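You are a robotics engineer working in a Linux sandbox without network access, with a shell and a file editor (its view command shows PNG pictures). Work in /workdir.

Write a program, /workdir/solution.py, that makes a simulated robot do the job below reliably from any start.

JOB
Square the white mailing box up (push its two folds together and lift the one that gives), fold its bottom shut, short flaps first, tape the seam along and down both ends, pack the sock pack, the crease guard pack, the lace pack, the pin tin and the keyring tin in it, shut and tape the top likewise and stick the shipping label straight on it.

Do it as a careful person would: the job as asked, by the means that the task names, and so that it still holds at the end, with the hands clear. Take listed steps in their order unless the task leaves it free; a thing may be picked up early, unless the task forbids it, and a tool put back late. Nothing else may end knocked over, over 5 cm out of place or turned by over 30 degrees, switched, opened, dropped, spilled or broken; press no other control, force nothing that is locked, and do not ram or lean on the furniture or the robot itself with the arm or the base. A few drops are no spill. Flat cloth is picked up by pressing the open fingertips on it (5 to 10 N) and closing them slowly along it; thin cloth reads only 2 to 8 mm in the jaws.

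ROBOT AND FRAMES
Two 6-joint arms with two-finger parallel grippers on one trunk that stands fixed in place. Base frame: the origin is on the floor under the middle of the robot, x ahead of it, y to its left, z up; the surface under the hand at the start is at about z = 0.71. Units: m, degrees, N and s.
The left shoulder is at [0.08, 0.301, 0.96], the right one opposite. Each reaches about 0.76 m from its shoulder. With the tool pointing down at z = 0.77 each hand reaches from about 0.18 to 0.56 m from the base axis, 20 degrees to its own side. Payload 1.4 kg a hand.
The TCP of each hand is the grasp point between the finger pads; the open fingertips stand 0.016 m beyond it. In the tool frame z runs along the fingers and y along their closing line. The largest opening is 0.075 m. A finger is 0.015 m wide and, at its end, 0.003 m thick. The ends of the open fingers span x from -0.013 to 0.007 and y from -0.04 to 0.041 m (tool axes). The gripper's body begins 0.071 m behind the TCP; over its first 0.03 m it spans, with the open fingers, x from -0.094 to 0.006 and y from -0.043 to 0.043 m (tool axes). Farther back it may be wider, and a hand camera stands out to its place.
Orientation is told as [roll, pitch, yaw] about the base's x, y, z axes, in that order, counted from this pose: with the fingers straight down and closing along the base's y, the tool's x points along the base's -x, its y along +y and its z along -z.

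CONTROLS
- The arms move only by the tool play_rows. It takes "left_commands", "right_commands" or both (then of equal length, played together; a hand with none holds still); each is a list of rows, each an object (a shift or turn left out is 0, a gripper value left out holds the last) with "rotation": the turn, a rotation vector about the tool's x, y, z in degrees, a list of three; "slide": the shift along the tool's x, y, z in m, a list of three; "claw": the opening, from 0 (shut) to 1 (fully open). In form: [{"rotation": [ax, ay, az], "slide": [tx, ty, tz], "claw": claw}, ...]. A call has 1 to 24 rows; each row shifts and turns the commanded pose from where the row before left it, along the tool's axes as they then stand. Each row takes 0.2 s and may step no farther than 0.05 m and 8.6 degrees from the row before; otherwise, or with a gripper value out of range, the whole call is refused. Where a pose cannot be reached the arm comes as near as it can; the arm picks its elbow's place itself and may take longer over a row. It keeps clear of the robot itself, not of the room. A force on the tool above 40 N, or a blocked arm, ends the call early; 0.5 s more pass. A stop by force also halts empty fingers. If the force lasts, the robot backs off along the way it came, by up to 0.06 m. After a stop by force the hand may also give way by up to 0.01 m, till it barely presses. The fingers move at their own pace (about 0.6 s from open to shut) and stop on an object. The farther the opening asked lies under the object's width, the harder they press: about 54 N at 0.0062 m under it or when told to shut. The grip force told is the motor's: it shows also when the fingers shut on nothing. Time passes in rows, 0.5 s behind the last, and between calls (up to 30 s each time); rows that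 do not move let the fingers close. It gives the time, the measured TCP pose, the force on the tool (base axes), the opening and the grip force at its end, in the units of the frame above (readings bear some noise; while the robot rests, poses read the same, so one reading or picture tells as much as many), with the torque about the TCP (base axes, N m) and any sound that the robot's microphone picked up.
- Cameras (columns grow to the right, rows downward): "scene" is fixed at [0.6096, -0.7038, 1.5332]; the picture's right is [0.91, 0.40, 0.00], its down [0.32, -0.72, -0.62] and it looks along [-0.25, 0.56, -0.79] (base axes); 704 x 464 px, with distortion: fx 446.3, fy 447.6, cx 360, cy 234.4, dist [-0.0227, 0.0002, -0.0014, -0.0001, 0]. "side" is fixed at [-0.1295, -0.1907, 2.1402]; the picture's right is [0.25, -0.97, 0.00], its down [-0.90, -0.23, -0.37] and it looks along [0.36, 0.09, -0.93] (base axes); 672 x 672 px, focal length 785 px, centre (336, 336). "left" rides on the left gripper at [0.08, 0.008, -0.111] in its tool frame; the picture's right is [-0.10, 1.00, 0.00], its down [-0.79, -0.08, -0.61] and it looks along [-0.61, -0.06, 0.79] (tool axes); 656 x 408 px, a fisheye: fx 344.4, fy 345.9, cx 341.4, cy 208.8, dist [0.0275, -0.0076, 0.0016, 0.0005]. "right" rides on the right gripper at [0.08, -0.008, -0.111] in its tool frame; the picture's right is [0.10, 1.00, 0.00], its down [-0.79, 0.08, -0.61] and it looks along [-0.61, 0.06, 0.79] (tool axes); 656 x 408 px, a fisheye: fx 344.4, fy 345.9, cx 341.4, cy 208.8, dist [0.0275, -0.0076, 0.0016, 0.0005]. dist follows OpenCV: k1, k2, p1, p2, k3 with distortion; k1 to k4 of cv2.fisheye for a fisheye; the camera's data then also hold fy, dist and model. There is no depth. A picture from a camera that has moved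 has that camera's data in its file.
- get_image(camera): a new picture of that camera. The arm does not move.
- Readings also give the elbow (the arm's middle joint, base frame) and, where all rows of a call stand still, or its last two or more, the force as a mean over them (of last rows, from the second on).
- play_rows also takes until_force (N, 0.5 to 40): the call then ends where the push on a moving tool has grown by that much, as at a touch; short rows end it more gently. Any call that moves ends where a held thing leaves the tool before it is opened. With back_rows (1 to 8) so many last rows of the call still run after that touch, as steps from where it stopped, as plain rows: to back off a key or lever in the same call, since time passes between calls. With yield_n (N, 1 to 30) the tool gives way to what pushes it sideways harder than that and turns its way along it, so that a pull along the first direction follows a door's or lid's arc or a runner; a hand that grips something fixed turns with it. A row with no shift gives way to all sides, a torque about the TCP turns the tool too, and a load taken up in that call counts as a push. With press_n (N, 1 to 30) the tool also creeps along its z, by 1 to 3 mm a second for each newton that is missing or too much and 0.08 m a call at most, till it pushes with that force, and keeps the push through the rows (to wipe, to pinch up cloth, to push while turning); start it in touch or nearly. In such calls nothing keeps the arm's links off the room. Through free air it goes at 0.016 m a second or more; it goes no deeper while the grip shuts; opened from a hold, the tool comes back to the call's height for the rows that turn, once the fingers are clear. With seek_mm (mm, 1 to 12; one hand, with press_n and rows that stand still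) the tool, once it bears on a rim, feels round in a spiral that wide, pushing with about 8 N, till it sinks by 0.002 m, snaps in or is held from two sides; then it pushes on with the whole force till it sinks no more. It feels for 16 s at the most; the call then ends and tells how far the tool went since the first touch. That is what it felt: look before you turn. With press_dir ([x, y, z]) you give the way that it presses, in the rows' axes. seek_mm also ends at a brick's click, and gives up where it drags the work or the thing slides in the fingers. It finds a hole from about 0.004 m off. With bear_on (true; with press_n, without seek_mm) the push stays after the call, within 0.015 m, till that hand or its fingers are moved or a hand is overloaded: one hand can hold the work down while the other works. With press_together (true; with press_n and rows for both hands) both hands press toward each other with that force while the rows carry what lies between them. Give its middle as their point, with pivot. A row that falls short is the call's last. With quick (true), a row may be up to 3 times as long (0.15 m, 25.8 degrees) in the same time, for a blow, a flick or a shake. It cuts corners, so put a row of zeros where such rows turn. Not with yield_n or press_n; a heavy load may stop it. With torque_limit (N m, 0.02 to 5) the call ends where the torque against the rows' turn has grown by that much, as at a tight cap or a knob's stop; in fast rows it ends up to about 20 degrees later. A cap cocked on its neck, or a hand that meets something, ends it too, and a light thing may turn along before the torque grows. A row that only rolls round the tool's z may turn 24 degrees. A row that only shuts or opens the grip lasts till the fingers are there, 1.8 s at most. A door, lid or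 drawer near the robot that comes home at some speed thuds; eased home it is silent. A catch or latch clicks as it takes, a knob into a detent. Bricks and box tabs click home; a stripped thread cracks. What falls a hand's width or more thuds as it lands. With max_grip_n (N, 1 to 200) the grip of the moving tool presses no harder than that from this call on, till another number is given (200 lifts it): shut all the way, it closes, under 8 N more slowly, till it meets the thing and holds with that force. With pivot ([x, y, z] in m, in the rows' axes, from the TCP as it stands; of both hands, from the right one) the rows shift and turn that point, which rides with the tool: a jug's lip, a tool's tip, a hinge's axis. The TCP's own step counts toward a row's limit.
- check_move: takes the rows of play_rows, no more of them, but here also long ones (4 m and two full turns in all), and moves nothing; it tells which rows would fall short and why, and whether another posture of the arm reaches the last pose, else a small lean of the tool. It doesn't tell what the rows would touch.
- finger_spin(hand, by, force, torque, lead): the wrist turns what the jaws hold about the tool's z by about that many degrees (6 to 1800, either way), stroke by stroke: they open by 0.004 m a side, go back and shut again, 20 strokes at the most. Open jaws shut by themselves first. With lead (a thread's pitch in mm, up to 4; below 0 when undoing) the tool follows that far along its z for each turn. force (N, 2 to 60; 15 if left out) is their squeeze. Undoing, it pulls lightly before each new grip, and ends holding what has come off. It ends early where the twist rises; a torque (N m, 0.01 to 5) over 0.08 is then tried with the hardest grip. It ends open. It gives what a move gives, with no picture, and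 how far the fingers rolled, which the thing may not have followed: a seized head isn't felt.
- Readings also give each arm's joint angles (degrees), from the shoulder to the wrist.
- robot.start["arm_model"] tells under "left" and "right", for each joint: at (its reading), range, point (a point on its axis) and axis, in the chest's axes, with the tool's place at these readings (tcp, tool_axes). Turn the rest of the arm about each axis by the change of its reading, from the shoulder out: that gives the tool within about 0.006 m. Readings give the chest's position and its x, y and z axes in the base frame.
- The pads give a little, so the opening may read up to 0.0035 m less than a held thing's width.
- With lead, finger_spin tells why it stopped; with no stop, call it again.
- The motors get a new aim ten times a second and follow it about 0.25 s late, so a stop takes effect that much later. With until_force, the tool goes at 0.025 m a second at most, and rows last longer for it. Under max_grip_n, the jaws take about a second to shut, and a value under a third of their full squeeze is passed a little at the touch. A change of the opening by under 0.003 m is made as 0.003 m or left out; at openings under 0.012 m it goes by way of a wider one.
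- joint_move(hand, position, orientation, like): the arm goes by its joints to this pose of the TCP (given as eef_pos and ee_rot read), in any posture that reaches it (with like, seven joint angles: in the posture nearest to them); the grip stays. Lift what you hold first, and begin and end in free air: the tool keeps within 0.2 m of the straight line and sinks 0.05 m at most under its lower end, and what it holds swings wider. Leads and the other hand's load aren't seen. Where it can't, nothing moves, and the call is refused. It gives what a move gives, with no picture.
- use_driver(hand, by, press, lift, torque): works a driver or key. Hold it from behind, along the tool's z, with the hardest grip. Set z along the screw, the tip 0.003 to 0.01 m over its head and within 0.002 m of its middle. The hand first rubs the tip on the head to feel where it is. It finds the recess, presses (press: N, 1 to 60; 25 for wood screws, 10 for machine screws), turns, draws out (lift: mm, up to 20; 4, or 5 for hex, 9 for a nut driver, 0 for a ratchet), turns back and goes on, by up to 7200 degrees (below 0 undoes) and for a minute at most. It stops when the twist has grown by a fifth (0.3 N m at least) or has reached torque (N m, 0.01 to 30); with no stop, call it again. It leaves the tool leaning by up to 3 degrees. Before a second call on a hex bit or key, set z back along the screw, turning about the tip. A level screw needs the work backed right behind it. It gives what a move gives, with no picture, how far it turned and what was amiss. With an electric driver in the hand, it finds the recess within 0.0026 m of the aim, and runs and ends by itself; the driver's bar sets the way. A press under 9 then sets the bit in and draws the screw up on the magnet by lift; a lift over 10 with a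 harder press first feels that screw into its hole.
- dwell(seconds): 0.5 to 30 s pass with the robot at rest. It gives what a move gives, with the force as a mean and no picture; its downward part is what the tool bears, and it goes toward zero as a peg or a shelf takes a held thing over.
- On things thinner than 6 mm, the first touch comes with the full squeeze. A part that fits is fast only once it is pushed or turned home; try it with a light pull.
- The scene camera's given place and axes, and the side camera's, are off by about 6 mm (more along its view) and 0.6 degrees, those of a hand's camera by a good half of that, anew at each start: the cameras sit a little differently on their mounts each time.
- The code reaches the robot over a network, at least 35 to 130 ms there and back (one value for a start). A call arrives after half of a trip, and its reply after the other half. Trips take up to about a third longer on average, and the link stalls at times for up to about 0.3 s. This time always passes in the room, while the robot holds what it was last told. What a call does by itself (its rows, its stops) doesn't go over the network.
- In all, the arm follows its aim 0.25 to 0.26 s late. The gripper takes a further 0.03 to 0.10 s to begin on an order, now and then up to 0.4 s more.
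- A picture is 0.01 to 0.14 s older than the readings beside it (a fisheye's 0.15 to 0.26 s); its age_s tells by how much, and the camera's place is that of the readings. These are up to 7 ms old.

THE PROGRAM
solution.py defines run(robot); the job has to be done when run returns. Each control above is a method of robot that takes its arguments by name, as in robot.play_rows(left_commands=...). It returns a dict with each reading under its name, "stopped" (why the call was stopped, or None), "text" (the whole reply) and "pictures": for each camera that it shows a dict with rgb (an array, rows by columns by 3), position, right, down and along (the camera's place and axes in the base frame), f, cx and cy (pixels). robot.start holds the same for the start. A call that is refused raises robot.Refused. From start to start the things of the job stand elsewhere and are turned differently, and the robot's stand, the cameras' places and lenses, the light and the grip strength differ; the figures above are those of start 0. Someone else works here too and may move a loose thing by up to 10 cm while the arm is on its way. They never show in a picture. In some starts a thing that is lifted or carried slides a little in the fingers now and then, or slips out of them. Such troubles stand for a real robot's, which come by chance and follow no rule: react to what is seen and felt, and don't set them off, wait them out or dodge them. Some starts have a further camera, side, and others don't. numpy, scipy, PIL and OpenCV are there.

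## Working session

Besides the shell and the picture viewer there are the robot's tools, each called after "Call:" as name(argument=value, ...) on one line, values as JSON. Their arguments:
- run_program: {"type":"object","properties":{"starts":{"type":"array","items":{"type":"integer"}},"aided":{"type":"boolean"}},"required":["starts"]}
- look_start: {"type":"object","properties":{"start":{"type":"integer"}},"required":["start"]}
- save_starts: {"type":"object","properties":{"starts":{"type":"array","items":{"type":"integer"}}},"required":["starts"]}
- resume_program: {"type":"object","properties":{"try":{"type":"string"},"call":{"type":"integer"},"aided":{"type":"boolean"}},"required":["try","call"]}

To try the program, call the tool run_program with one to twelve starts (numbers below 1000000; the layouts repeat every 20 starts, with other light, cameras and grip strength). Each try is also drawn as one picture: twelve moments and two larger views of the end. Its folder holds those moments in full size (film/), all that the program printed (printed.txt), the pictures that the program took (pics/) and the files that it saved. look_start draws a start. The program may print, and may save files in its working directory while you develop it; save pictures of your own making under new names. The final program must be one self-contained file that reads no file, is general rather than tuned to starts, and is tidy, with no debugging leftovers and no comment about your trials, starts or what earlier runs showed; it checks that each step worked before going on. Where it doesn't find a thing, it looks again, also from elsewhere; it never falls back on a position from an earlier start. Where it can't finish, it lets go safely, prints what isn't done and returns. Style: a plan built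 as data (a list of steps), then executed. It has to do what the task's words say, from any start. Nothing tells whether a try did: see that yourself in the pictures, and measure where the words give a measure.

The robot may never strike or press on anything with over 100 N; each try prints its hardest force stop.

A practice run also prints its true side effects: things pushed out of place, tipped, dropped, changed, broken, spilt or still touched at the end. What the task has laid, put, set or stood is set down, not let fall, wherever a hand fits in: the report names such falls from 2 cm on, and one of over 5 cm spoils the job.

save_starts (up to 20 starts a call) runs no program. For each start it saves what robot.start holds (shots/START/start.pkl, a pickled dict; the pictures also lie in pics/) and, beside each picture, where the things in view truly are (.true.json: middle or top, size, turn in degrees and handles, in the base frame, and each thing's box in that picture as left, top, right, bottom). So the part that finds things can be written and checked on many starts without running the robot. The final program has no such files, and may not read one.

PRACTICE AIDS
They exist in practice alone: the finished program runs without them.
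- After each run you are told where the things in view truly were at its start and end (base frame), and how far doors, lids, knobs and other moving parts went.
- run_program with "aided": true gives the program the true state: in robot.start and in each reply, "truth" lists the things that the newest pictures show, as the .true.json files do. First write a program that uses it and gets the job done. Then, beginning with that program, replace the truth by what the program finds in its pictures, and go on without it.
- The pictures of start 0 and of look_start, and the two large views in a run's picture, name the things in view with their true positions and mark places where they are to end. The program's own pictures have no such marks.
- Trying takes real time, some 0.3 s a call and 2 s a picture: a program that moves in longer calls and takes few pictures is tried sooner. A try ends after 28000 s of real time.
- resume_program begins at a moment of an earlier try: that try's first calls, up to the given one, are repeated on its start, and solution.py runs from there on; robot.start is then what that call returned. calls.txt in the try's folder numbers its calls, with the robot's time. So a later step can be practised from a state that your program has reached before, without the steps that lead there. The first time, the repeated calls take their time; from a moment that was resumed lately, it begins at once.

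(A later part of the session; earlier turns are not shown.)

```bash
cd /workdir; cat src/51_fit.py src/52_sight.py src/53_find.py src/54_shapes.py
```

```text
# ---------------------------------------------------------------- fitting shapes to pictures

CARD_WHITE = vec(1.13, 1, 0.81)
# Hue, how far from it a colour may be, and its least saturation.
HUES = {'red': (4, 16, 0.3), 'orange': (30, 12, 0.42), 'yellow': (46, 12, 0.48), 'green': (135, 55, 0.15), 'blue': (224, 25, 0.25), 'brown': (28, 40, 0.12)}
EDGE_BINS = 12
COARSE, MEDIUM, FINE = 6, 3, 1


class Sight:
    """A picture, as maps of how well each pixel agrees with an edge or a colour: above zero for, below zero against."""

    def __init__(self, view, arms=()):
        self.view, self.arms, self.maps = view, arms, {}
        rgb = view.rgb / CARD_WHITE
        self.rgb = (rgb / np.percentile(rgb.max(axis=2), 97)).astype(np.float32)

    def edge_maps(self, shrink):
        soft = cv2.GaussianBlur(np.sqrt(self.rgb), (0, 0), 0.5 * shrink + 0.3)[::shrink, ::shrink]
        dx, dy = (1000 * cv2.Sobel(soft, cv2.CV_32F, *order) for order in ((1, 0), (0, 1)))
        found = cv2.Canny(dx.astype(np.int16), dy.astype(np.int16), 90, 170, L2gradient=True) > 0
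        direction = angle_of(np.sum(dy * dy - dx * dx, axis=2), np.sum(-2 * dx * dy, axis=2)) / 2
        maps = []
        for angle in np.arange(EDGE_BINS) * 180 / EDGE_BINS:
            others = ~(found & (np.abs(wrap(direction - angle, 180)) < 16))
            near = np.exp(-np.minimum(cv2.distanceTransform(others.astype(np.uint8), cv2.DIST_L2, 3) / 2, 4) ** 2)
            maps.append(near - 0.2 - 0.6 * cv2.blur(near, (25, 25)))
        return np.array(maps)

    def tint(self, colour):
        hue, saturation, value = cv2.split(cv2.cvtColor(cv2.GaussianBlur(self.rgb, (0, 0), 0.8), cv2.COLOR_RGB2HSV))
        if colour == 'pale':
            return np.minimum((0.3 - saturation) / 0.1, (value - 0.26) / 0.08).clip(0, 1)
        middle, spread, least = HUES[colour]
        return np.min([(spread - np.abs(wrap(hue - middle))) / 4, (saturation - least) / 0.08, (value - 0.1) / 0.05], axis=0).clip(0, 1)

    def read(self, colour, shrink, pixels, layer=0):
        """The map of a colour, or without a colour the edge map of each layer's direction, at these pixels."""
        if (colour, shrink) not in self.maps:
            maps = cv2.GaussianBlur(self.tint(colour), (0, 0), shrink)[None, ::shrink, ::shrink] - 0.5 if colour else self.edge_maps(shrink)
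            self.maps[colour, shrink] = np.pad(maps * self.view.free[::shrink, ::shrink], ((0, 0), (1, 1), (1, 1))).astype(np.float16)
        maps = self.maps[colour, shrink]
        columns, rows = ((pixels[..., k] / shrink + 1.5).clip(0, maps.shape[2 - k] - 1).astype(int) for k in (0, 1))
        return maps[layer, rows, columns].astype(np.float32)

    def shows(self, points, blocks):
        eye = self.view.pose.p
        return ~np.any([hidden(blocks, eye, points)] + [arm.hide(eye, points) for arm in self.arms], axis=0)


class Match:
    """What some pictures ought to show of a thing among other blocks."""

    def __init__(self, sights, thing, blocks, shrink):
        self.shrink, self.parts = shrink, []
        edges, paint, blocks = thing.edges(), thing.paint(), blocks + thing.blocks()
        for sight in sights:
            lines = edges[sight.shows(edges.mean(axis=1), blocks)]
            step = 1 + len(lines) * shrink // 500
            self.parts.append((sight, None, lines[::step].reshape(-1, 3), step))
            self.parts += [(sight, colour, spots[sight.shows(spots, blocks)], 2) for colour, spots in paint.items()]

    def readings(self, moves):
        """For the thing moved in each of some ways: what its edges and spots meet, and their weights."""
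        values, weights = [], []
        for sight, colour, points, weight in self.parts:
            local = sight.view.pose.inverse() @ moves
            pixels = sight.view.pixels((points @ np.swapaxes(local.R, -1, -2) + local.p[:, None]).astype(np.float32))
            if colour:
                values.append(sight.read(colour, self.shrink, pixels))
            else:
                way = pixels[:, 1::2] - pixels[:, ::2]
                layer = np.round(heading(way) * EDGE_BINS / 180).astype(int) % EDGE_BINS
                values.append(sight.read(None, self.shrink, pixels[:, ::2] + way / 2, layer))
                weight = weight * np.minimum(np.hypot(way[..., 0], way[..., 1]) / 8, 1)
            weights.append(weight * (values[-1] != 0))
        return np.hstack(values), np.hstack(weights)

    def scores(self, moves):
        return dot(*self.readings(moves))

    def verdict(self):
        """The score of the thing where it is, and the weight of all that is in view of it."""
        values, weights = self.readings(Pose([0 * Z]))
        return np.sum(values * weights), np.sum(weights)


def fit(sights, thing, blocks, shrink, reach, frame=None, count=150):
    """The thing where the pictures show it, within `reach`: shifts along and turns about the frame's axes, and a change of the box's corner."""
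    match, frame = Match(sights, thing, blocks, shrink), frame or Pose((*thing.pose.p[:2], TABLE))
    axes, corner = thing.pose.R, getattr(thing, 'corner', 90)

    def moves(rows):
        rigid = frame @ Pose(rows[:, :3], turn(rows[:, 3:6])) @ frame.inverse()
        slant = triple(cos(corner + rows[:, 6]) - cos(corner), sin(corner + rows[:, 6]) - sin(corner), 0) / sin(corner)
        return rigid, rigid @ Pose().turned(axes @ (np.eye(3) + slant[:, :, None] * Y) @ axes.T, frame.p)

    def score(rows):
        return np.concatenate([match.scores(moves(part)[1]) for part in np.array_split(rows, 1 + len(rows) // 200)])

    best = search(score, -reach, reach, count)[0]
    rigid, whole = (move[0] for move in moves(best[None]))
    thing = thing.at(Pose(whole(thing.pose.p), rigid.R @ axes))
    return thing.sheared(corner + best[6]) if best[6] else thing


# ---------------------------------------------------------------- looking at things

def viewpoint(bench, hand, points, azimuth, elevation, others):
    """A free pose from which the hand's camera sees most of the points, from about this direction."""
    arm, lens, blocks = bench.body.arms[hand], bench.body.lenses[hand], bench.obstacles()
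    centre = (points.min(axis=0) + points.max(axis=0)) / 2
    distance = 0.14 + 1.2 * np.linalg.norm(points - centre, axis=1).max()

    def cameras(rows):
        around, above, farther, roll, across, down = np.moveaxis(rows, -1, 0)
        back = rz(azimuth + around) @ ry(-elevation - above)
        return Pose(centre + times(distance + farther, back[..., 0]), back @ ry(-90) @ rz(roll) @ ry(across) @ rx(down))

    def score(rows):
        camera = cameras(rows[:, None])
        q = arm.roughly(camera[:, 0] @ arm.mount.inverse())
        balls = bench.balls(hand, q, 0.075)
        room = np.min([joint_margin(q) / 8, balls.clear_of(blocks) / 0.045, balls.apart_from(others) / 0.06], axis=0)
        seen = sample(lens.free, lens.pixels(camera.inverse()(points))).mean(axis=1)
        return 2 * np.minimum(room, 1) + seen - np.abs(rows[:, :3]) @ vec(0.004, 0.006, 1.5) - np.abs(q - arm.goal).max(axis=1) / 1000

    high = vec(50, 25, 0.08, 180, 35, 25)
    best, quality = search(score, -high, high, count=200)
    note('viewpoint', hand, best.round(2), quality, verbose=1) #DEV
    if quality < 1:
        raise Failed(f'the {hand} hand finds no place to look from')
    return cameras(best) @ arm.mount.inverse()


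def look_over(bench, points, directions):
    """Bring hands to where they see the points from their directions (azimuth, elevation), and take pictures."""
    points, targets = points[::1 + len(points) // 60], {}
    standing = {hand: bench.balls(hand) for hand in HANDS}
    for hand, direction in directions.items():
        other = OTHER[hand]
        idle = bench.balls(other, bench.body.arms[other].roughly(placed(other, *REST)))
        targets[hand] = viewpoint(bench, hand, points, *direction, idle if other in directions and other not in targets else standing[other])
        standing[hand] = bench.balls(hand, bench.body.arms[hand].roughly(targets[hand]))
    bench.travel(targets, claw=0.075, rest=3)
    return glance(bench, [*directions])


def glance(bench, hands=HANDS):
    return [bench.body.look(name) for name in (*hands, 'scene')]


# ---------------------------------------------------------------- finding things (stand-in)

def survey_table(bench): return DEV['eyes'].survey_table(bench)
def find(bench, name): return DEV['eyes'].find(bench, name)
def confirm(bench, name): return DEV['eyes'].confirm(bench, name)
def look_at_label(bench): return DEV['eyes'].look_at_label(bench)
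def look_at_grip(bench): return DEV['eyes'].look_at_grip(bench, bench.holder(GUN))


def board(length, width):
    return Thing([Block(Pose(), (length, width, 0.006))], [outline(length, width) + 0.003 * Z], brown=patch(length, width, 8) + 0.003 * Z)


SHEET = Pose(R=ry(-58)) @ Pose(0.15 * X)
LEAFLET_SHAPE = Thing([Block(SHEET @ Pose(-0.05 * Z), (0.3, 0.42, 0.1))], [SHEET(outline(0.3, 0.42))], pale=SHEET(patch(0.3, 0.42, 8)))
TABLE_SHAPE = Thing([block_between((0, -1, -0.1), (1, 1, 0))], [pieces(-0.5 * Y, 0.5 * Y)])
```

```bash
cd /workdir; cat src/40_room.py src/20_cameras.py
```

```text
# ---------------------------------------------------------------- shapes of the box, the arms and the room

CARD = 0.0035
LENGTH, WIDTH, HEIGHT, FLAP = 0.24, 0.17, 0.101, 0.0865
LEFT, RIGHT, NEAR, FAR = (1, 0), (-1, 0), (0, 1), (0, -1)
SHORT_SIDES, LONG_SIDES = (LEFT, RIGHT), (NEAR, FAR)
DECK = (HEIGHT + CARD) / 2


def pieces(*corners):
    """A line through these corners, cut into short pieces, each with its two ends."""
    stops = [np.linspace(a, b, 2 + int(np.linalg.norm(np.subtract(b, a)) / 0.009)) for a, b in zip(corners, corners[1:])]
    return np.vstack([np.stack([line[:-1], line[1:]], axis=1) for line in stops])


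def ring(radius, z):
    angles = np.linspace(0, 360, 25)
    return triple(radius * cos(angles), radius * sin(angles), z)


def patch(length, width, count=5):
    """Points spread over a rectangle round the origin."""
    shares = (np.arange(count) + 0.5) / count - 0.5
    return triple(length * shares[:, None], width * shares, 0).reshape(-1, 3)


def outline(length, width):
    return pieces(*triple(vec(1, 1, -1, -1, 1) * length / 2, vec(1, -1, -1, 1, 1) * width / 2, 0))


class Block:
    def __init__(self, pose, size):
        self.pose, self.half = pose, np.array(size, float) / 2

    def moved(self, pose):
        return Block(pose @ self.pose, 2 * self.half)

    def points(self, spacing=0.03):
        counts = 2 + (2 * self.half / spacing).astype(int)
        return self.pose(triple(*np.meshgrid(*map(np.linspace, -self.half, self.half, counts))).reshape(-1, 3))

    def edges(self):
        faces = [outline(*2 * self.half[:2]) + end * self.half * Z for end in (-1, 1)]
        posts = [pieces(self.half * (x, y, -1), self.half * (x, y, 1)) for x in (-1, 1) for y in (-1, 1)]
        return self.pose(np.vstack(faces + posts))


def block_between(low, high):
    return Block(Pose((np.array(low) + high) / 2), np.array(high) - low)


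def distances(blocks, points):
    """Signed distance of each point from the nearest block."""
    nearest = np.ones(points.shape[:-1])
    for block in blocks:
        beyond = np.abs((points - block.pose.p) @ block.pose.R) - block.half
        x, y, z = np.moveaxis(beyond, -1, 0)
        outside = np.sqrt(np.maximum(x, 0) ** 2 + np.maximum(y, 0) ** 2 + np.maximum(z, 0) ** 2)
        nearest = np.minimum(nearest, outside + np.minimum(np.maximum(np.maximum(x, y), z), 0))
    return nearest


def disc(radius, height):
    """Blocks that fill an upright cylinder."""
    return [Block(Pose(R=rz(angle)), (1.83 * radius, 0.76 * radius, height)) for angle in (0, 45, 90, 135)]


def hidden(blocks, eye, points):
    """Which points the blocks hide from the eye."""
    places, axes, halves = (np.array(column)[:, None] for column in zip(*((block.pose.p, block.pose.R, block.half - 0.0005) for block in blocks)))
    start, way = (eye - places) @ axes[:, 0], (points - eye) @ axes[:, 0] + 1e-12
    middle, spread = -start / way, np.abs(halves / way)
    return np.any(np.maximum((middle - spread).max(axis=-1), 0) < np.minimum((middle + spread).min(axis=-1), 0.997), axis=0)


class Thing:
    """Something rigid: its pose and, in its own axes, blocks that fill it, the edges it shows, and spots of each of its colours."""

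    def __init__(self, parts, lines=(), **spots):
        self.pose, self.parts, self.lines, self.spots = Pose(), parts, lines, spots

    def edges(self):
        return self.pose(np.vstack(self.lines))

    def paint(self):
        return {colour: self.pose(spots) for colour, spots in self.spots.items()}

    def at(self, pose):
        other = copy(self)
        other.pose = pose
        return other

    def blocks(self):
        return [part.moved(self.pose) for part in self.parts]

    def points(self):
        return np.vstack([block.points() for block in self.blocks()])


class Box(Thing):
    """The mailing box. Its pose lies in its middle, with x along the length and z through the open ends.

    A side is (±1, 0) for a short wall and (0, ±1) for a long one; an end is -1 or 1, along z.
    `corner` is the angle between the walls, and a flap's angle is 0 when it is straight and 90 when it is shut."""

    def __init__(self, pose, corner=90.0):
        self.pose, self.corner, self.top_end = pose, corner, 1
        self.flaps = {(side, end): 0.0 for side in SHORT_SIDES + LONG_SIDES for end in (-1, 1)}

    @property
    def top(self):
        """The direction in which the top of the box points."""
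        return self.top_end * self.pose.axis(2)

    def folded(self, sides, angle, end=1):
        other = copy(self)
        other.flaps = {**self.flaps, **{(side, end): angle for side in sides}}
        return other

    def sheared(self, corner):
        other = copy(self)
        other.corner = corner
        return other

    def upright(self):
        """The same box, told with its z up if it stands on its head."""
        if self.pose.R[2, 2] > -0.7:
            return self
        other = Box(self.pose @ Pose(R=rx(180)), 180 - self.corner)
        other.flaps = {(side, end): self.flaps[(side[0], -side[1]), -end] for side, end in self.flaps}
        other.top_end = -self.top_end
        return other

    def wall(self, side):
        """The middle of a wall's inner face, with x along the wall and y outward; its length and its height."""
        across = vec(cos(self.corner), sin(self.corner), 0)
        along = across * side[0] if side[0] else -X * side[1]
        centre = side[0] * LENGTH / 2 * X + side[1] * WIDTH / 2 * across
        frame = Pose(centre, np.column_stack([-along, cross(Z, -along), Z]))
        return self.pose @ frame, WIDTH if side[0] else LENGTH, HEIGHT - 2 * CARD * abs(side[0])

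    def flap(self, side, end, angle=None):
        """The middle of a flap's crease, with x along the crease, y outward and z toward the flap's edge."""
        frame, _, height = self.wall(side)
        angle = self.flaps[side, end] if angle is None else angle
        return frame @ Pose((0, CARD / 2, end * height / 2), ry(90 - 90 * end) @ rx(angle))

    def blocks(self, thick=CARD):
        """The walls and flaps, thickened outward if wanted."""
        out = []
        for side in SHORT_SIDES + LONG_SIDES:
            frame, length, height = self.wall(side)
            out.append(Block(frame @ Pose(thick / 2 * Y), (length, thick, height)))
            out += [Block(self.flap(side, end) @ Pose((0, (thick - CARD) / 2, FLAP / 2)), (length, thick, FLAP)) for end in (-1, 1)]
        return out

    def edges(self):
        lines = []
        for side in SHORT_SIDES + LONG_SIDES:
            frame, length, height = self.wall(side)
            flaps = {end: self.flap(side, end) for end in (-1, 1)}
            rim = pieces(*triple(vec(-1, -1, 1, 1) * length / 2, 0, vec(0, FLAP, FLAP, 0)))
            lines += [frame(pieces((x, y, -height / 2), (x, y, height / 2))) for x in (-length / 2, length / 2) for y in (0, CARD)]
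            lines += [flap(rim + y * Y) for flap in flaps.values() for y in (-CARD / 2, CARD / 2)]
            lines += [flap(pieces((-length / 2, CARD / 2, 0), (length / 2, CARD / 2, 0))) for end, flap in flaps.items() if abs(self.flaps[side, end]) > 15]
        return np.vstack(lines)

    def paint(self):
        faces = [(block.pose, patch(2 * block.half[0], 2 * block.half[2], 3)[:, [0, 2, 1]]) for block in self.blocks()]
        return {'pale': np.vstack([pose(spots + y * Y) for pose, spots in faces for y in (-CARD / 2, CARD / 2)])}


ROBOT_BLOCKS = [block_between((-0.2, -0.433, 0.782), (0.168, 0.433, 0.858)), block_between((-0.2, -0.08, 0.7), (0.08, 0.08, 1.7)),
                *(Block(Pose(shoulder(hand) - 0.03 * Z), (0.13, 0.13, 0.15)) for hand in HANDS)]
# Balls that fill the hand, as x, y, z in the tool's axes and a radius; a finger's y counts from its pad.
FINGER_BALLS = np.array([(-0.009, 0.001, 0.012, 0.004), (0.003, 0.001, 0.012, 0.004), (-0.014, 0.005, -0.006, 0.006),
                         (0.002, 0.005, -0.006, 0.006), (-0.027, 0.01, -0.03, 0.01), (-0.002, 0.01, -0.03, 0.01),
                         (-0.073, 0.017, -0.06, 0.014), (-0.04, 0.017, -0.06, 0.014), (-0.006, 0.017, -0.06, 0.014)])
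HAND_BALLS = np.array([(x, y, -0.085, 0.016) for x in (-0.08, -0.044, -0.008) for y in (-0.03, 0.03)]
                      + [(-0.044, 0, z, 0.033) for z in (-0.11, -0.14, -0.175)] + [(x, 0, -0.11, 0.013) for x in (0.01, 0.03, 0.05)]
                      + [(0.08, 0, -0.111, 0.023)])
TIP_BALLS = 8


class Balls:
    """Balls that fill a thing: their centres, for one or many of its poses, and their radii."""

    def __init__(self, centres, radii):
        self.centres, self.radii = centres, radii

    def without_tips(self):
        return Balls(self.centres[..., TIP_BALLS:, :], self.radii[TIP_BALLS:])

    def seen_from(self, pose):
        back = pose.inverse()
        return Balls(self.centres @ np.swapaxes(back.R, -1, -2) + back.p[..., None, :], self.radii)

    def clear_of(self, blocks):
        return np.min(distances(blocks, self.centres) - self.radii, axis=-1)

    def hide(self, eye, points):
        """Which points the balls hide from the eye; those round the eye itself do not count."""
        way, toward = points - eye, self.centres - eye
        nearest = times(np.clip(toward @ way.T / dot(way, way), 0, 1), way) - toward[:, None]
        return np.any((dot(nearest, nearest) < self.radii[:, None] ** 2)[np.linalg.norm(toward, axis=1) > self.radii + 0.012], axis=0)

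    def apart_from(self, other):
        a, b = self.centres, other.centres
        squares = dot(a, a)[..., None] + dot(b, b)[..., None, :] - 2 * a @ np.swapaxes(b, -1, -2)
        return np.min(np.sqrt(np.maximum(squares, 0)) - self.radii[:, None] - other.radii, axis=(-1, -2))


def arm_balls(arm, q, width, held=None):
    """An arm from the fingertips to the elbow, with the balls of a held thing (tool axes and radius)."""
    tool, points, axes = chain(arm.hand, q + arm.offsets)
    fingers = np.repeat(FINGER_BALLS + (0, width / 2, 0, 0), 2, axis=0)
    fingers[::2, 1] *= -1
    hand = np.vstack([fingers, HAND_BALLS] + ([] if held is None else [held]))
    elbow, wrist, neck = (points[..., k:k + 1, :] for k in (2, 3, 4))
    centres = np.concatenate([hand[:, :3] @ np.swapaxes(tool.R, -1, -2) + tool.p[..., None, :],
                              neck + 0.066 * SIDE[arm.hand] * axes[..., 4:5, :], (neck + wrist) / 2,
                              wrist + np.linspace(0, 1, 6)[:, None] * (elbow - wrist)], axis=-2)
    return Balls(centres @ arm.base.R.T + arm.base.p, np.concatenate([hand[:, 3], [0.04, 0.04], np.full(6, 0.046)]))


def touching(point, inward, R, width=0.0):
    """The tool pose whose fingertips, centred on a point of a surface, just touch that surface."""
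    reach = 0.01 * np.abs(dot(R[..., 0], inward)) + (width / 2 + 0.003) * np.abs(dot(R[..., 1], inward))
    return Pose(point - rotated(R, TIP) - times(reach, inward), R)


def search(score, low, high, count=500, rounds=7):
    """The parameters between low and high with the best score, and that score. score takes rows of parameters."""
    random = np.random.default_rng(0)
    low, high = np.array(low, float), np.array(high, float)
    tried = random.uniform(low, high, (3 * count, len(low)))
    scores = score(tried)
    for k in range(rounds):
        best = np.argsort(-scores)[:max(3, 24 >> k)]
        fresh = tried[random.choice(best, count)] + random.normal(size=(count, len(low))) * (high - low) * 0.12 * 0.68 ** k
        fresh = np.clip(fresh, low, high)
        tried, scores = np.vstack([tried[best], fresh]), np.concatenate([scores[best], score(fresh)])
    return tried[np.argmax(scores)], scores.max()


# ---------------------------------------------------------------- cameras

FINGER_CORNERS = np.array([(0.007, 0.001, 0.017), (-0.013, 0, 0.017), (0.007, 0, -0.066), (0.007, 0.029, -0.062), (-0.094, 0, -0.071), (-0.094, 0.03, -0.071)])
PALM_CORNERS = np.array([(x, y, z) for x in (-0.09, 0.008) for y in (-0.04, 0.04) for z in (-0.068, -0.1)])


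class View:
    """A picture with its camera's lens and pose; `free` is 0 where the camera's own gripper covers it."""

    def __init__(self, name, data):
        self.name = name
        self.rgb = np.ascontiguousarray(data['rgb'])
        u, _, vt = np.linalg.svd(np.column_stack([data['right'], data['down'], data['along']]))
        self.pose = Pose(data['position'], u @ vt)
        self.focal, self.centre = np.float32([(data['f'], data.get('fy', data['f'])), (data['cx'], data['cy'])])
        self.dist = np.float32(data.get('dist', np.zeros(5)))
        self.fisheye = data.get('model') == 'fisheye'
        self.free = np.ones(self.rgb.shape[:2], np.float32)

    def pixels(self, local):
        x, y, z = local[..., 0], local[..., 1], local[..., 2]
        k = self.dist
        if self.fisheye:
            r = np.hypot(x, y) + 1e-9
            t = np.arctan2(r, z)
            t2 = np.minimum(t * t, 2.5)
            gain = t * (1 + t2 * (k[0] + t2 * (k[1] + t2 * (k[2] + t2 * k[3])))) / r
            u, v = x * gain, y * gain
        else:
            z = np.maximum(z, 1e-3)
            x, y = x / z, y / z
            r2 = np.minimum(x * x + y * y, 2.5)
            gain = 1 + r2 * (k[0] + r2 * (k[1] + r2 * k[4]))
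            u = x * gain + 2 * k[2] * x * y + k[3] * (r2 + 2 * x * x)
            v = y * gain + k[2] * (r2 + 2 * y * y) + 2 * k[3] * x * y
        return np.stack([u, v], axis=-1) * self.focal + self.centre

    def project(self, points):
        return self.pixels((np.asarray(points) - self.pose.p) @ self.pose.R)

    def bearings(self, pixels):
        """Unit rays through pixels, in the camera's axes."""
        want = (np.asarray(pixels, float) - self.centre) / self.focal
        guess = want.copy()
        for _ in range(8):
            r = np.linalg.norm(guess, axis=-1, keepdims=True) + 1e-9
            rays = np.concatenate([guess * np.sin(r) / r, np.cos(r)] if self.fisheye else [guess, np.ones_like(r)], axis=-1)
            guess = guess + want - (self.pixels(rays) - self.centre) / self.focal
        return unit(rays)

    def mask_gripper(self, mount, width):
        finger = FINGER_CORNERS + width / 2 * Y
        for corners in finger, finger * (1, -1, 1), PALM_CORNERS:
            lines = np.linspace(corners[:, None], corners, 5).reshape(-1, 3)
            cv2.fillConvexPoly(self.free, cv2.convexHull(self.pixels(mount.inverse()(lines)).astype(np.int32)), 0)
        self.free = cv2.erode(self.free, np.ones((7, 7)))


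def sample(image, pixels):
    """Bilinear values of an image at an array of pixels; zero outside it."""
    flat = np.asarray(pixels, np.float32).reshape(-1, 2)
    padded = np.concatenate([flat, np.zeros((-len(flat) % 256 or 256, 2), np.float32)]).reshape(-1, 256, 2)
    values = cv2.remap(image, np.clip(padded, -9, 9999), None, cv2.INTER_LINEAR)
    return values.reshape((-1,) + image.shape[2:])[:len(flat)].reshape(np.shape(pixels)[:-1] + image.shape[2:])


# ---------------------------------------------------------------- self-calibration from pictures of the room

# Per arm: joint offsets, camera shift and turn on its mount, base shift and tilt.
ARM_SPREAD = vec(0.7, 0.4, 0.5, 2, 2, 2, 0.004, 0.004, 0.004, 0.25, 0.25, 0.25, 0.01, 0.003, 0.003, 0.15, 0.3)
ARM_TYPICAL = vec(0, 0.3, 0.2, *np.zeros(13), -0.85)


def features(view):
    grey = cv2.cvtColor(view.rgb, cv2.COLOR_RGB2GRAY)
    grey = (255 * (grey / 255.0) ** 0.7).astype(np.uint8)
    points, marks = cv2.SIFT_create(1000, contrastThreshold=0.02).detectAndCompute(grey, view.free.astype(np.uint8))
    if len(points) < 2:
        return np.zeros((0, 3)), np.zeros((0, 128), np.float32)
    return view.bearings(np.array([p.pt for p in points]) - 0.25), np.sqrt(marks / marks.sum(axis=1, keepdims=True))


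def match(a, b, pose_a, pose_b):
    """Indices of features of two pictures that show the same points."""
    nothing = np.zeros(0, int), np.zeros(0, int)
    if min(len(a[0]), len(b[0])) < 12:
        return nothing
    alike = a[1] @ b[1].T
    i, j = np.arange(len(alike)), alike.argmax(axis=1)
    best, mutual = alike[i, j], alike.argmax(axis=0)[j] == i
    alike[i, j] = 0
    normals = unit(cross(pose_b.p - pose_a.p, a[0] @ pose_a.R.T) + 1e-9)
    keep = mutual & (1 - best < 0.64 * (1 - alike.max(axis=1)))
    keep &= np.abs(np.sum(normals * (b[0][j] @ pose_b.R.T), axis=1)) < 0.2
    i, j = i[keep], j[keep]
    if len(i) < 12:
        return nothing
    _, good = cv2.findEssentialMat(a[0][i, :2] / a[0][i, 2:], b[0][j, :2] / b[0][j, 2:], np.eye(3), cv2.RANSAC, 0.99, 0.004, 200)
    if good is None or good.sum() < 10:
        return nothing
    return i[good.ravel() > 0], j[good.ravel() > 0]


def link_features(views):
    """For each sighting of a point seen three times or more: its picture, its point and its bearing."""
    found = [features(view) for view in views]
    first = np.cumsum([0] + [len(f[0]) for f in found])
    pairs = [np.array(match(found[a], found[b], views[a].pose, views[b].pose)) + [[first[a]], [first[b]]]
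             for a in range(len(views)) for b in range(a)]
    i, j = np.hstack(pairs)
    point = connected_components(sparse.coo_matrix((np.ones(len(i)), (i, j)), shape=(first[-1],) * 2), directed=False)[1]
    picture = np.repeat(np.arange(len(views)), np.diff(first))
    keep = np.bincount(point)[point] >= 3
    return picture[keep], np.unique(point[keep], return_inverse=True)[1], np.vstack([f[0] for f in found])[keep]


def skew(v):
    return np.swapaxes(cross(v[:, None, :], np.eye(3)[None]), 1, 2)


def totals(index, values):
    out = np.zeros((index.max() + 1,) + values.shape[1:])
    np.add.at(out, index, values)
    return out


def bundle_adjust(model, count, picture, point, bearing):
    """Fit `count` parameters to the sightings. model(x) gives camera places, axes and further residuals."""
    x = np.zeros(count)
    places, axes, _ = model(x)
    rays = np.einsum('nij,nj->ni', axes[picture], bearing)
    across = np.eye(3) - rays[:, :, None] * rays[:, None, :]
    world = np.linalg.solve(totals(point, across + 1e-5 * np.eye(3)), totals(
        point, np.einsum('nij,nj->ni', across, places[picture]) + 1e-5 * (places[picture] + rays))[..., None])[..., 0]
    rows = np.broadcast_to(picture[:, None, None] * 6 + np.arange(6)[:, None], (len(point), 6, 3)).ravel()
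    columns = np.broadcast_to(point[:, None, None] * 3 + np.arange(3), (len(point), 6, 3)).ravel()
    shape = (6 * len(places), 3 * len(world))
    for step in range(20):
        places, axes, extra = model(x)
        if step % 5 == 0:
            nudged = [model(x + 1e-3 * e) for e in np.eye(count)]
            slope = np.column_stack([np.hstack([p - places, np.radians(turn_vector(R @ axes.transpose(0, 2, 1)))]).ravel()
                                     for p, R, _ in nudged]) / 1e-3
            extra_slope = np.column_stack([e - extra for _, _, e in nudged]) / 1e-3
        offset = world[point] - places[picture]
        distance = np.linalg.norm(offset, axis=1)
        toward = offset / distance[:, None]
        rays = np.einsum('nij,nj->ni', axes[picture], bearing)
        miss = (toward - rays) * 345
        size = np.linalg.norm(miss, axis=1)
        scale = max(1.0, 30 * 0.7 ** step)
        root = (0.5 / np.hypot(scale, size))[:, None, None]
        by_point = root * (np.eye(3) - toward[:, :, None] * toward[:, None, :]) * (345 / distance)[:, None, None]
        by_camera = np.concatenate([-by_point, root * skew(rays) * 345], axis=2).transpose(0, 2, 1)
        miss = root * miss[..., None]
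        normal = totals(point, by_point @ by_point)
        normal += np.eye(3) * (1 + np.trace(normal, axis1=1, axis2=2) * (1e-3 if step < 8 else 1e-5))[:, None, None]
        freedom = np.linalg.inv(normal)
        pull = totals(point, by_point @ miss)
        coupling = by_camera @ by_point
        W = sparse.csr_matrix((coupling.ravel(), (rows, columns)), shape)
        reduced = sparse.csr_matrix(((coupling @ freedom[point]).ravel(), (rows, columns)), shape)
        own, drive = np.zeros((len(places), 6, 6)), np.zeros((len(places), 6, 1))
        np.add.at(own, picture, by_camera @ by_camera.transpose(0, 2, 1))
        np.add.at(drive, picture, by_camera @ miss)
        S = (sparse.block_diag(list(own)) - reduced @ W.T).toarray()
        change = -np.linalg.solve(slope.T @ S @ slope + extra_slope.T @ extra_slope,
                                  slope.T @ (drive.ravel() - reduced @ pull.ravel()) + extra_slope.T @ extra)
        world -= (freedom @ (pull + (W.T @ (slope @ change)).reshape(-1, 3, 1)))[..., 0]
        x += change
    return x, size < 2, world


def calibrate(arms, shots):
    """Fit both arms' offsets, bases and camera mounts to `shots`: (view, link angles, pose read) each."""
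    views = [view for view, _, _ in shots]
    told = {}
    for hand in HANDS:
        mounts = [reading.inverse() @ view.pose for view, _, reading in shots if view.name == hand]
        told[hand] = Pose(np.mean([m.p for m in mounts], axis=0), Rotation.from_matrix([m.R for m in mounts]).mean().as_matrix())

    def unpack(x):
        parts = {}
        for hand, v in zip(HANDS, x.reshape(2, -1) * ARM_SPREAD + ARM_TYPICAL):
            base = Pose().turned(turn((*v[15:], 0)), shoulder(hand)).shifted(v[12:15])
            parts[hand] = v[:6], base, Pose(told[hand].p + v[6:9], turn(v[9:12]) @ told[hand].R)
        return parts

    def model(x):
        parts = unpack(x)
        tools = [parts[view.name][1] @ forward(view.name, q + parts[view.name][0]) for view, q, _ in shots]
        cameras = [tool @ parts[view.name][2] for tool, view in zip(tools, views)]
        astray = [(tool.p - reading.p) / 0.01 for tool, (_, _, reading) in zip(tools, shots)]
        return np.array([c.p for c in cameras]), np.array([c.R for c in cameras]), np.concatenate([x, *astray])

    picture, point, bearing = link_features(views)
    if len(picture) < 300:
        raise Failed('the hand cameras show too little to calibrate the arms')
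    x, fits, _ = bundle_adjust(model, 2 * len(ARM_SPREAD), picture, point, bearing)
    for hand, (offsets, base, mount) in unpack(x).items():
        arms[hand].offsets, arms[hand].base, arms[hand].mount = offsets, base, mount
    for view, place, axes in zip(views, *model(x)[:2]):
        view.pose = Pose(place, axes)
    return fits
```

```bash
cd /workdir; cat src/30_body.py src/50_moves.py
```

```text
# ---------------------------------------------------------------- moving and looking

def straight(start, end, step=0.03, swing=6.0, least=1):
    """Poses along a straight line, without the first."""
    distance, angle = start.gap(end)
    count = int(np.ceil(max(distance / step, angle / swing, least, 1)))
    return [start.toward(end, i / count) for i in range(1, count + 1)]


def stretched(path, count):
    """A path of joint angles spread over `count` rows, without its first point."""
    path = np.array(path)
    at = np.linspace(0, len(path) - 1, count + 1)[1:]
    return np.column_stack([np.interp(at, np.arange(len(path)), column) for column in path.T])


def for_hand(value, hand):
    return value[hand] if isinstance(value, dict) else value


class Body:
    """Both arms and all cameras. Poses given to it are true poses; it allows for friction and load."""

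    def __init__(self, robot):
        self.robot = robot
        self.arms = {hand: Arm(hand, robot.start) for hand in HANDS}
        self.lenses = {hand: self.view(hand, robot.start) for hand in HANDS}
        self.interrupted = None
        self.heard = ''

    def call(self, control, **arguments):
        reply = getattr(self.robot, control)(**arguments)
        for arm in self.arms.values():
            arm.read(reply)
        self.heard = str(reply.get('heard'))
        return reply

    def pose(self, hand):
        return self.arms[hand].pose

    def goal(self, hand):
        return self.arms[hand].target

    def commands(self, hand, states):
        """Motor poses that bring the arm through states, a row each. The slow wrist joints are led."""
        arm, out = self.arms[hand], []
        pace = np.gradient(np.vstack([arm.goal, states[:, :6]]), axis=0)[1:]
        pace[-1] = 0
        for q, push, lead in zip(states[:, :6], states[:, 6:], np.clip(pace * JOINT_LAG, -4, 4)):
            arm.slide = np.clip(arm.slide + (q - arm.goal) / 0.3, -1, 1)
            arm.goal, arm.push = q, push
            motors = q + lead + DEAD_BAND * arm.slide - arm.load(q, push) / STIFFNESS + arm.trim
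            out.append(forward(hand, np.clip(motors, JOINT_LOW, JOINT_HIGH)))
        return out

    def play(self, goals, claw=None, rest=0, **options):
        """Run states, a row each, on one or both arms. False if the robot cut the move short."""
        count = max(len(path) for path in goals.values())
        goals = {hand: stretched([self.arms[hand].state, *path], count) for hand, path in goals.items()}
        parts = np.array_split(np.arange(count), int(np.ceil((count + rest) / 22)))
        for part in parts:
            rows = self.rows({hand: path[part] for hand, path in goals.items()})
            for hand in rows:
                rows[hand] += [{} for _ in range(rest if part is parts[-1] else 0)]
                if claw is not None:
                    rows[hand][0]['claw'] = float(np.clip(for_hand(claw, hand) / 0.075, 0, 1))
            if not self.send(rows, **options):
                return False
        return True

    def rows(self, goals):
        aims = {hand: [self.arms[hand].aim] + self.commands(hand, path) for hand, path in goals.items()}
        rows = {hand: [] for hand in goals}
        for steps in zip(*(zip(a, a[1:]) for a in aims.values())):
            gaps = [start.gap(end) for start, end in steps]
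            parts = max(1, *(int(np.ceil(max(distance / 0.048, angle / 8.4))) for distance, angle in gaps))
            for hand, (start, end) in zip(aims, steps):
                between = [start.toward(end, k / parts) for k in range(parts)] + [end]
                for before, after in zip(between, between[1:]):
                    change = before.inverse() @ after
                    rows[hand].append({'slide': change.p.tolist(), 'rotation': turn_vector(change.R).tolist()})
                self.arms[hand].aim = end
        return rows

    def send(self, rows, **options):
        for first in range(0, max(map(len, rows.values())), 24):
            reply = self.call('play_rows', **{h + '_commands': r[first:first + 24] for h, r in rows.items()}, **options)
            short = [f'{key}: {value}' for key, value in reply.items() if 'out of reach' in key or 'short' in key]
            if reply['stopped'] or short:
                self.interrupted = reply['stopped'] or short[0]
                for hand in rows:
                    self.take_up(hand)
                return False
        return True

    def must(self, finished):
        if not finished:
            raise Failed(f'a move was cut short ({self.interrupted})')

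    def take_up(self, hand):
        """Make the robot's commanded pose known again after it changed it by itself."""
        arm = self.arms[hand]
        reply = self.call('dwell', seconds=0.5)
        arm.aim, arm.goal, arm.push, arm.trim, arm.slide = arm.reading, arm.q, np.zeros(3), np.zeros(6), np.zeros(6)
        try:
            self.call('joint_move', hand=hand, position=list(reply[hand + '_eef_pos']),
                      orientation=list(reply[hand + '_ee_rot']), like=list(reply[hand + '_joint angles']))
        except self.robot.Refused:
            pass

    def states(self, hand, poses, push=(0, 0, 0)):
        """The arm's states for poses and for one force, or a force for each pose."""
        poses = list(poses)
        states = np.array([self.arms[hand].solve(*pair) for pair in zip(poses, np.broadcast_to(push, (len(poses), 3)))])
        if joint_margin(states[:, :6]).min() < -1.5:
            raise Failed(f'the {hand} hand cannot reach where it has to go')
        return states

    def follow(self, paths, push={}, **options):
        """Run tool poses, a row each."""
        return self.play({hand: self.states(hand, poses, push.get(hand, 0 * Z)) for hand, poses in paths.items()}, **options)

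    def move(self, targets, push={}, step=0.03, swing=6.0, **options):
        """Straight lines to the targets, on which the pushes change evenly to the given ones."""
        change = max(np.linalg.norm(push.get(hand, 0 * Z) - self.arms[hand].push) for hand in targets)
        paths = {hand: straight(self.goal(hand), pose, step, swing, change / 3) for hand, pose in targets.items()}
        ramps = {hand: stretched([self.arms[hand].push, push.get(hand, 0 * Z)], len(path)) for hand, path in paths.items()}
        return self.follow(paths, ramps, **options)

    def swing(self, targets, **options):
        """To the targets with every joint turning evenly."""
        paths = {}
        for hand, pose in targets.items():
            start, end = self.arms[hand].state, self.states(hand, [pose])[0]
            paths[hand] = stretched([start, end], max(1, int(np.ceil(np.max(np.abs(end - start)[:6] / JOINT_PACE)))))
        return self.play(paths, **options)

    def withdraw(self, shifts, **options):
        """Ease off what the hands push, then move them away."""
        self.move({hand: self.goal(hand) for hand in shifts})
        return self.move({hand: self.goal(hand).shifted(shift) for hand, shift in shifts.items()}, step=0.01, **options)

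    def stay(self, hands, **options):
        return self.play({hand: [self.arms[hand].state] for hand in hands}, **options)

    def settle(self, hands, within=0.0015, tries=4):
        """Correct the commands until the joints stand at their goals. True if they do."""
        self.stay(hands, rest=1)
        for _ in range(tries):
            off = []
            for hand in hands:
                arm = self.arms[hand]
                distance, angle = forward(hand, arm.goal).gap(arm.reading)
                if distance > within or angle > 400 * within:
                    miss = arm.goal - arm.q
                    fix = np.abs(miss) > 0.15
                    arm.trim = np.clip(arm.trim + np.where(miss * arm.slide > 0, 0.85, 0.2) * miss * fix, -MOST_TRIM, MOST_TRIM)
                    arm.slide = np.where(fix, np.sign(miss), arm.slide)
                    off.append(hand)
            if not off:
                return True
            self.stay(off, rest=2)
        return False

    def insist(self, targets):
        """Shift the goals until hands that drag something along have come to their targets."""
        for _ in range(3):
            errors = {hand: (pose(TIP) - self.pose(hand)(TIP)) * (1, 1, 0) for hand, pose in targets.items()}
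            note('insist', *(error * 1000 for error in errors.values()), verbose=1) #DEV
            if max(map(np.linalg.norm, errors.values())) > 0.0035:
                self.move({hand: self.goal(hand).shifted(np.clip(0.8 * error, -0.015, 0.015)) for hand, error in errors.items()},
                          {hand: self.arms[hand].push for hand in targets}, step=0.005, rest=2)

    def grip(self, hands, width, force=200):
        self.stay(hands, claw=width, rest=4, max_grip_n=force)

    def view(self, name, reply):
        view = View(name, reply['pictures'][name])
        if name in HANDS:
            arm = self.arms[name]
            view.mask_gripper(arm.mount or arm.reading.inverse() @ view.pose, arm.width)
            view.pose = arm.pose @ arm.mount if arm.mount else view.pose
        return view

    def look(self, name):
        return self.view(name, self.robot.get_image(camera=name))


def placed(hand, x, y, z, roll=0.0, pitch=0.0, yaw=0.0):
    """A pose given for the left hand, mirrored for the right one."""
    s = SIDE[hand]
    return Pose((x, s * y, z), tool_axes(s * roll, pitch, s * yaw))


OUTER_VIEWS = [(0.30, 0.42, 0.98, 0, 0, 0), (0.38, 0.44, 0.91, 0, 10, -55), (0.30, 0.32, 0.92, -40, -15, -30),
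               (0.39, 0.36, 0.90, 10, 8, 25), (0.33, 0.36, 1.08, 0, -45, -25)]
INNER_VIEWS = [(0.30, 0.10, 0.98, 0, 0, 0), (0.33, 0.05, 0.91, -5, 0, -85), (0.33, 0.24, 0.98, 35, -25, 10),
               (0.35, 0.10, 0.90, 5, 0, 35), (0.30, 0.12, 0.95, -35, -10, 10)]
REST = (0.27, 0.45, 0.99, 0, -5, -15)


def survey(body):
    """Photograph the table from many postures and calibrate the arms by it. Gives the pictures."""
    shots = []
    body.swing({hand: placed(hand, *REST) for hand in HANDS}, claw=0.075)
    for inner in HANDS:
        for near, far in zip(INNER_VIEWS, OUTER_VIEWS):
            body.swing({inner: placed(inner, *near), OTHER[inner]: placed(OTHER[inner], *far)}, rest=5)
            for hand, arm in body.arms.items():
                shots.append((body.look(hand), arm.link_angles(), arm.reading))
        body.swing({hand: placed(hand, *REST) for hand in HANDS})
    calibrate(body.arms, shots)
    return [view for view, _, _ in shots]


# ---------------------------------------------------------------- the workplace and free moves in it

GUN, FEEDER, BOARDS = 'tape gun', 'label feeder', ('prize board', 'work board')


class Load(NamedTuple):
    """A thing in a hand. The hand's grip, balls that fill the thing, and its two points are told in its own axes."""
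    name: str
    grip: Pose
    width: float
    balls: np.ndarray
    weight: float = 0.0
    centre: np.ndarray = 0 * Z
    contact: np.ndarray = 0 * Z

    def fills(self, arm):
        return abs(arm.width - self.width + 0.001) < 0.006


class Bench:
    """The robot with what it knows of its workplace."""

    def __init__(self, body):
        self.body = body
        self.things = {}
        self.homes = {}
        self.loads = dict.fromkeys(HANDS)
        self.gun_hold = None
        self.taped = set()
        self.labelled = False
        self.attempt = 0

    @property
    def box(self):
        return self.things['box']

    @box.setter
    def box(self, box):
        self.things['box'] = box

    def holder(self, name):
        return next((hand for hand, load in self.loads.items() if load and load.name == name), None)

    def load(self, hand, load):
        """From now on the hand carries this load, or none."""
        arm = self.body.arms[hand]
        target, self.loads[hand] = arm.target, load
        arm.carried, arm.contact = ([(load.grip.inverse()(load.centre), -load.weight * Z)], load.grip.inverse()(load.contact)) if load else ([], TIP)
        arm.goal = arm.solve(target, arm.push)[:6]

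    def obstacles(self, *without):
        return ROBOT_BLOCKS + [block for name, thing in self.things.items() if name not in without and not self.holder(name) for block in thing.blocks()]

    def balls(self, hand, q=None, width=None):
        """The arm with what it holds, where it stands unless joint angles are given."""
        arm, load = self.body.arms[hand], self.loads[hand]
        held = load and np.column_stack([load.grip.inverse()(load.balls[:, :3]), load.balls[:, 3]])
        return arm_balls(arm, arm.goal if q is None else q, arm.width if width is None else width, held)

    def route(self, hand, goal, other):
        """A free path of joint angles to `goal`, straight or by way of two detours."""
        start, blocks = self.body.arms[hand].goal, self.obstacles()
        share = np.linspace(0, 1, 31)
        tents = np.array([np.interp(share, (0, 1 / 3, 2 / 3, 1), peak) for peak in ((0, 1, 0, 0), (0, 0, 1, 0))]).T

        def paths(detours):
            return start + share[:, None] * (goal - start) + tents @ detours.reshape(-1, 2, 6)

        def room(q):
            balls = self.balls(hand, q)
            return np.minimum(balls.clear_of(blocks), balls.apart_from(other) - 0.01)

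        first, last = room(np.array([start, goal])) - 0.002
        wanted = np.minimum(0.032, np.minimum(first + 0.09 * share, last + 0.09 * (1 - share)))

        def score(detours):
            q = paths(detours)
            lack = np.maximum(wanted - room(q), np.maximum(-1.5 - joint_margin(q), 0) / 100).clip(0).max(axis=1)
            return -lack - np.abs(detours).mean(axis=1) * 1e-4

        detours = np.zeros(12)
        if score(detours[None])[0] < 0:
            span = np.tile(vec(35, 40, 50, 50, 40, 40), 2)
            detours, best = search(score, -span, span, count=120)
            if best < -0.02:
                raise Failed(f'the {hand} hand finds no free way')
        path = paths(detours)[0]
        effort = np.cumsum(np.r_[0, np.max(np.abs(np.diff(path, axis=0)) / JOINT_PACE, axis=1) + 1e-6])
        at = np.linspace(0, effort[-1], int(np.ceil(effort[-1])) + 1)[1:]
        return np.column_stack([np.interp(at, effort, column) for column in path.T] + [0 * at] * 3)

    def travel(self, targets, claw=None, rest=0):
        """Bring the hands to poses in free air, together where they stay apart. Fingers shut first and open last."""
        body = self.body
        goals = {hand: body.states(hand, [pose])[0, :6] for hand, pose in targets.items()}
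        wanted = {hand: 0 if self.loads[hand] else body.arms[hand].width if claw is None else for_hand(claw, hand) for hand in targets}
        narrow = {hand: min(width, body.arms[hand].width) for hand, width in wanted.items()}
        for hand, width in narrow.items():
            body.arms[hand].width, body.arms[hand].trim = width, np.zeros(6)
        standing = {hand: self.balls(hand) for hand in HANDS}
        order = sorted(goals, key=lambda hand: -self.balls(hand, goals[hand]).apart_from(standing[OTHER[hand]]))
        paths = {}
        for hand in order:
            paths[hand] = self.route(hand, goals[hand], standing[OTHER[hand]])
            standing[hand] = self.balls(hand, goals[hand])
        turns = [{hand: path} for hand, path in paths.items()]
        if len(paths) == 2:
            left, right = (self.balls(hand, stretched([body.arms[hand].state, *paths[hand]], 30)[:, :6]) for hand in HANDS)
            if left.apart_from(right).min() > min(0.04, standing['left'].apart_from(standing['right']) - 0.002):
                turns = [paths]
        for moves in turns:
            body.must(body.play(moves, claw=None if claw is None else narrow, rest=rest * (wanted == narrow)))
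        if wanted != narrow:
            body.stay(targets, claw=wanted, rest=3)

    def retire(self, hands=HANDS):
        self.travel({hand: placed(hand, *REST) for hand in hands})

    def keep_hold(self, hand):
        """Fails if the fingers show that they no longer have the load."""
        load = self.loads[hand]
        if not load.fills(self.body.arms[hand]):
            self.load(hand, None)
            raise Failed(f'the {load.name} is not in the {hand} hand')

    def back_off(self):
        """Get the hands out of whatever they touch, keeping what they carry."""
        body = self.body
        body.call('dwell', seconds=0.5)
        for hand, arm in body.arms.items():
            with suppress(Failed):
                if self.loads[hand]:
                    self.keep_hold(hand)
            body.stay([hand], claw=None if self.loads[hand] else max(arm.width + 0.012, 0.03), rest=3)
        for hand in HANDS:
            back = Z if self.loads[hand] else unit(0.3 * Z - body.goal(hand).axis(2))
            for distance in 0.05, 0.025:
                with suppress(Failed):
                    if self.balls(hand).clear_of(self.obstacles()) < 0.04:
                        body.withdraw({hand: distance * back})

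    def posture(self, hand, poses, boxes, axes, freedom, width=0.0, others=None, push=0 * Z):
        """The tool axes that leave the arm most room in `poses(axes)`, which are shared out among some states of the box.

        They differ from `axes` by no more than the angles of `freedom` about the tool's y, x and z. The command for a push
        lies well beyond the true pose, and the robot wants that clear of its trunk too."""
        arm, room = self.body.arms[hand], self.obstacles('box')
        scenes = [box.blocks() for box in boxes]
        others = self.balls(OTHER[hand]) if others is None else others

        def turned(rows):
            return axes @ ry(rows[..., 0]) @ rx(rows[..., 1]) @ rz(rows[..., 2])

        def score(rows):
            q = arm.roughly(poses(turned(rows)[:, None]))
            balls = self.balls(hand, q, width)
            rest = balls.without_tips()
            parts = np.split(rest.centres, len(scenes), axis=1)
            own = np.hstack([Balls(part, rest.radii).clear_of(scene) for part, scene in zip(parts, scenes)])
            command = q - arm.load(q, push) / STIFFNESS
            margins = (joint_margin(q) / 12, rest.clear_of(room) / 0.02, own / 0.008, balls.apart_from(others) / 0.025,
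                       joint_margin(command) / 6, self.balls(hand, command, width).clear_of(ROBOT_BLOCKS) / 0.012 - 0.8)
            return np.minimum(np.min(np.broadcast_arrays(*margins), axis=(0, 2)), 1) - np.hypot(rows[:, 0], rows[:, 1]) / 100 - np.abs(rows[:, 2]) / 1000

        best, margin = search(score, -np.array(freedom), freedom, count=100)
        note('posture', hand, best.round(), margin) #DEV
        if margin < -0.8:
            raise Failed(f'the {hand} hand finds no posture for its work')
        return turned(best)
```

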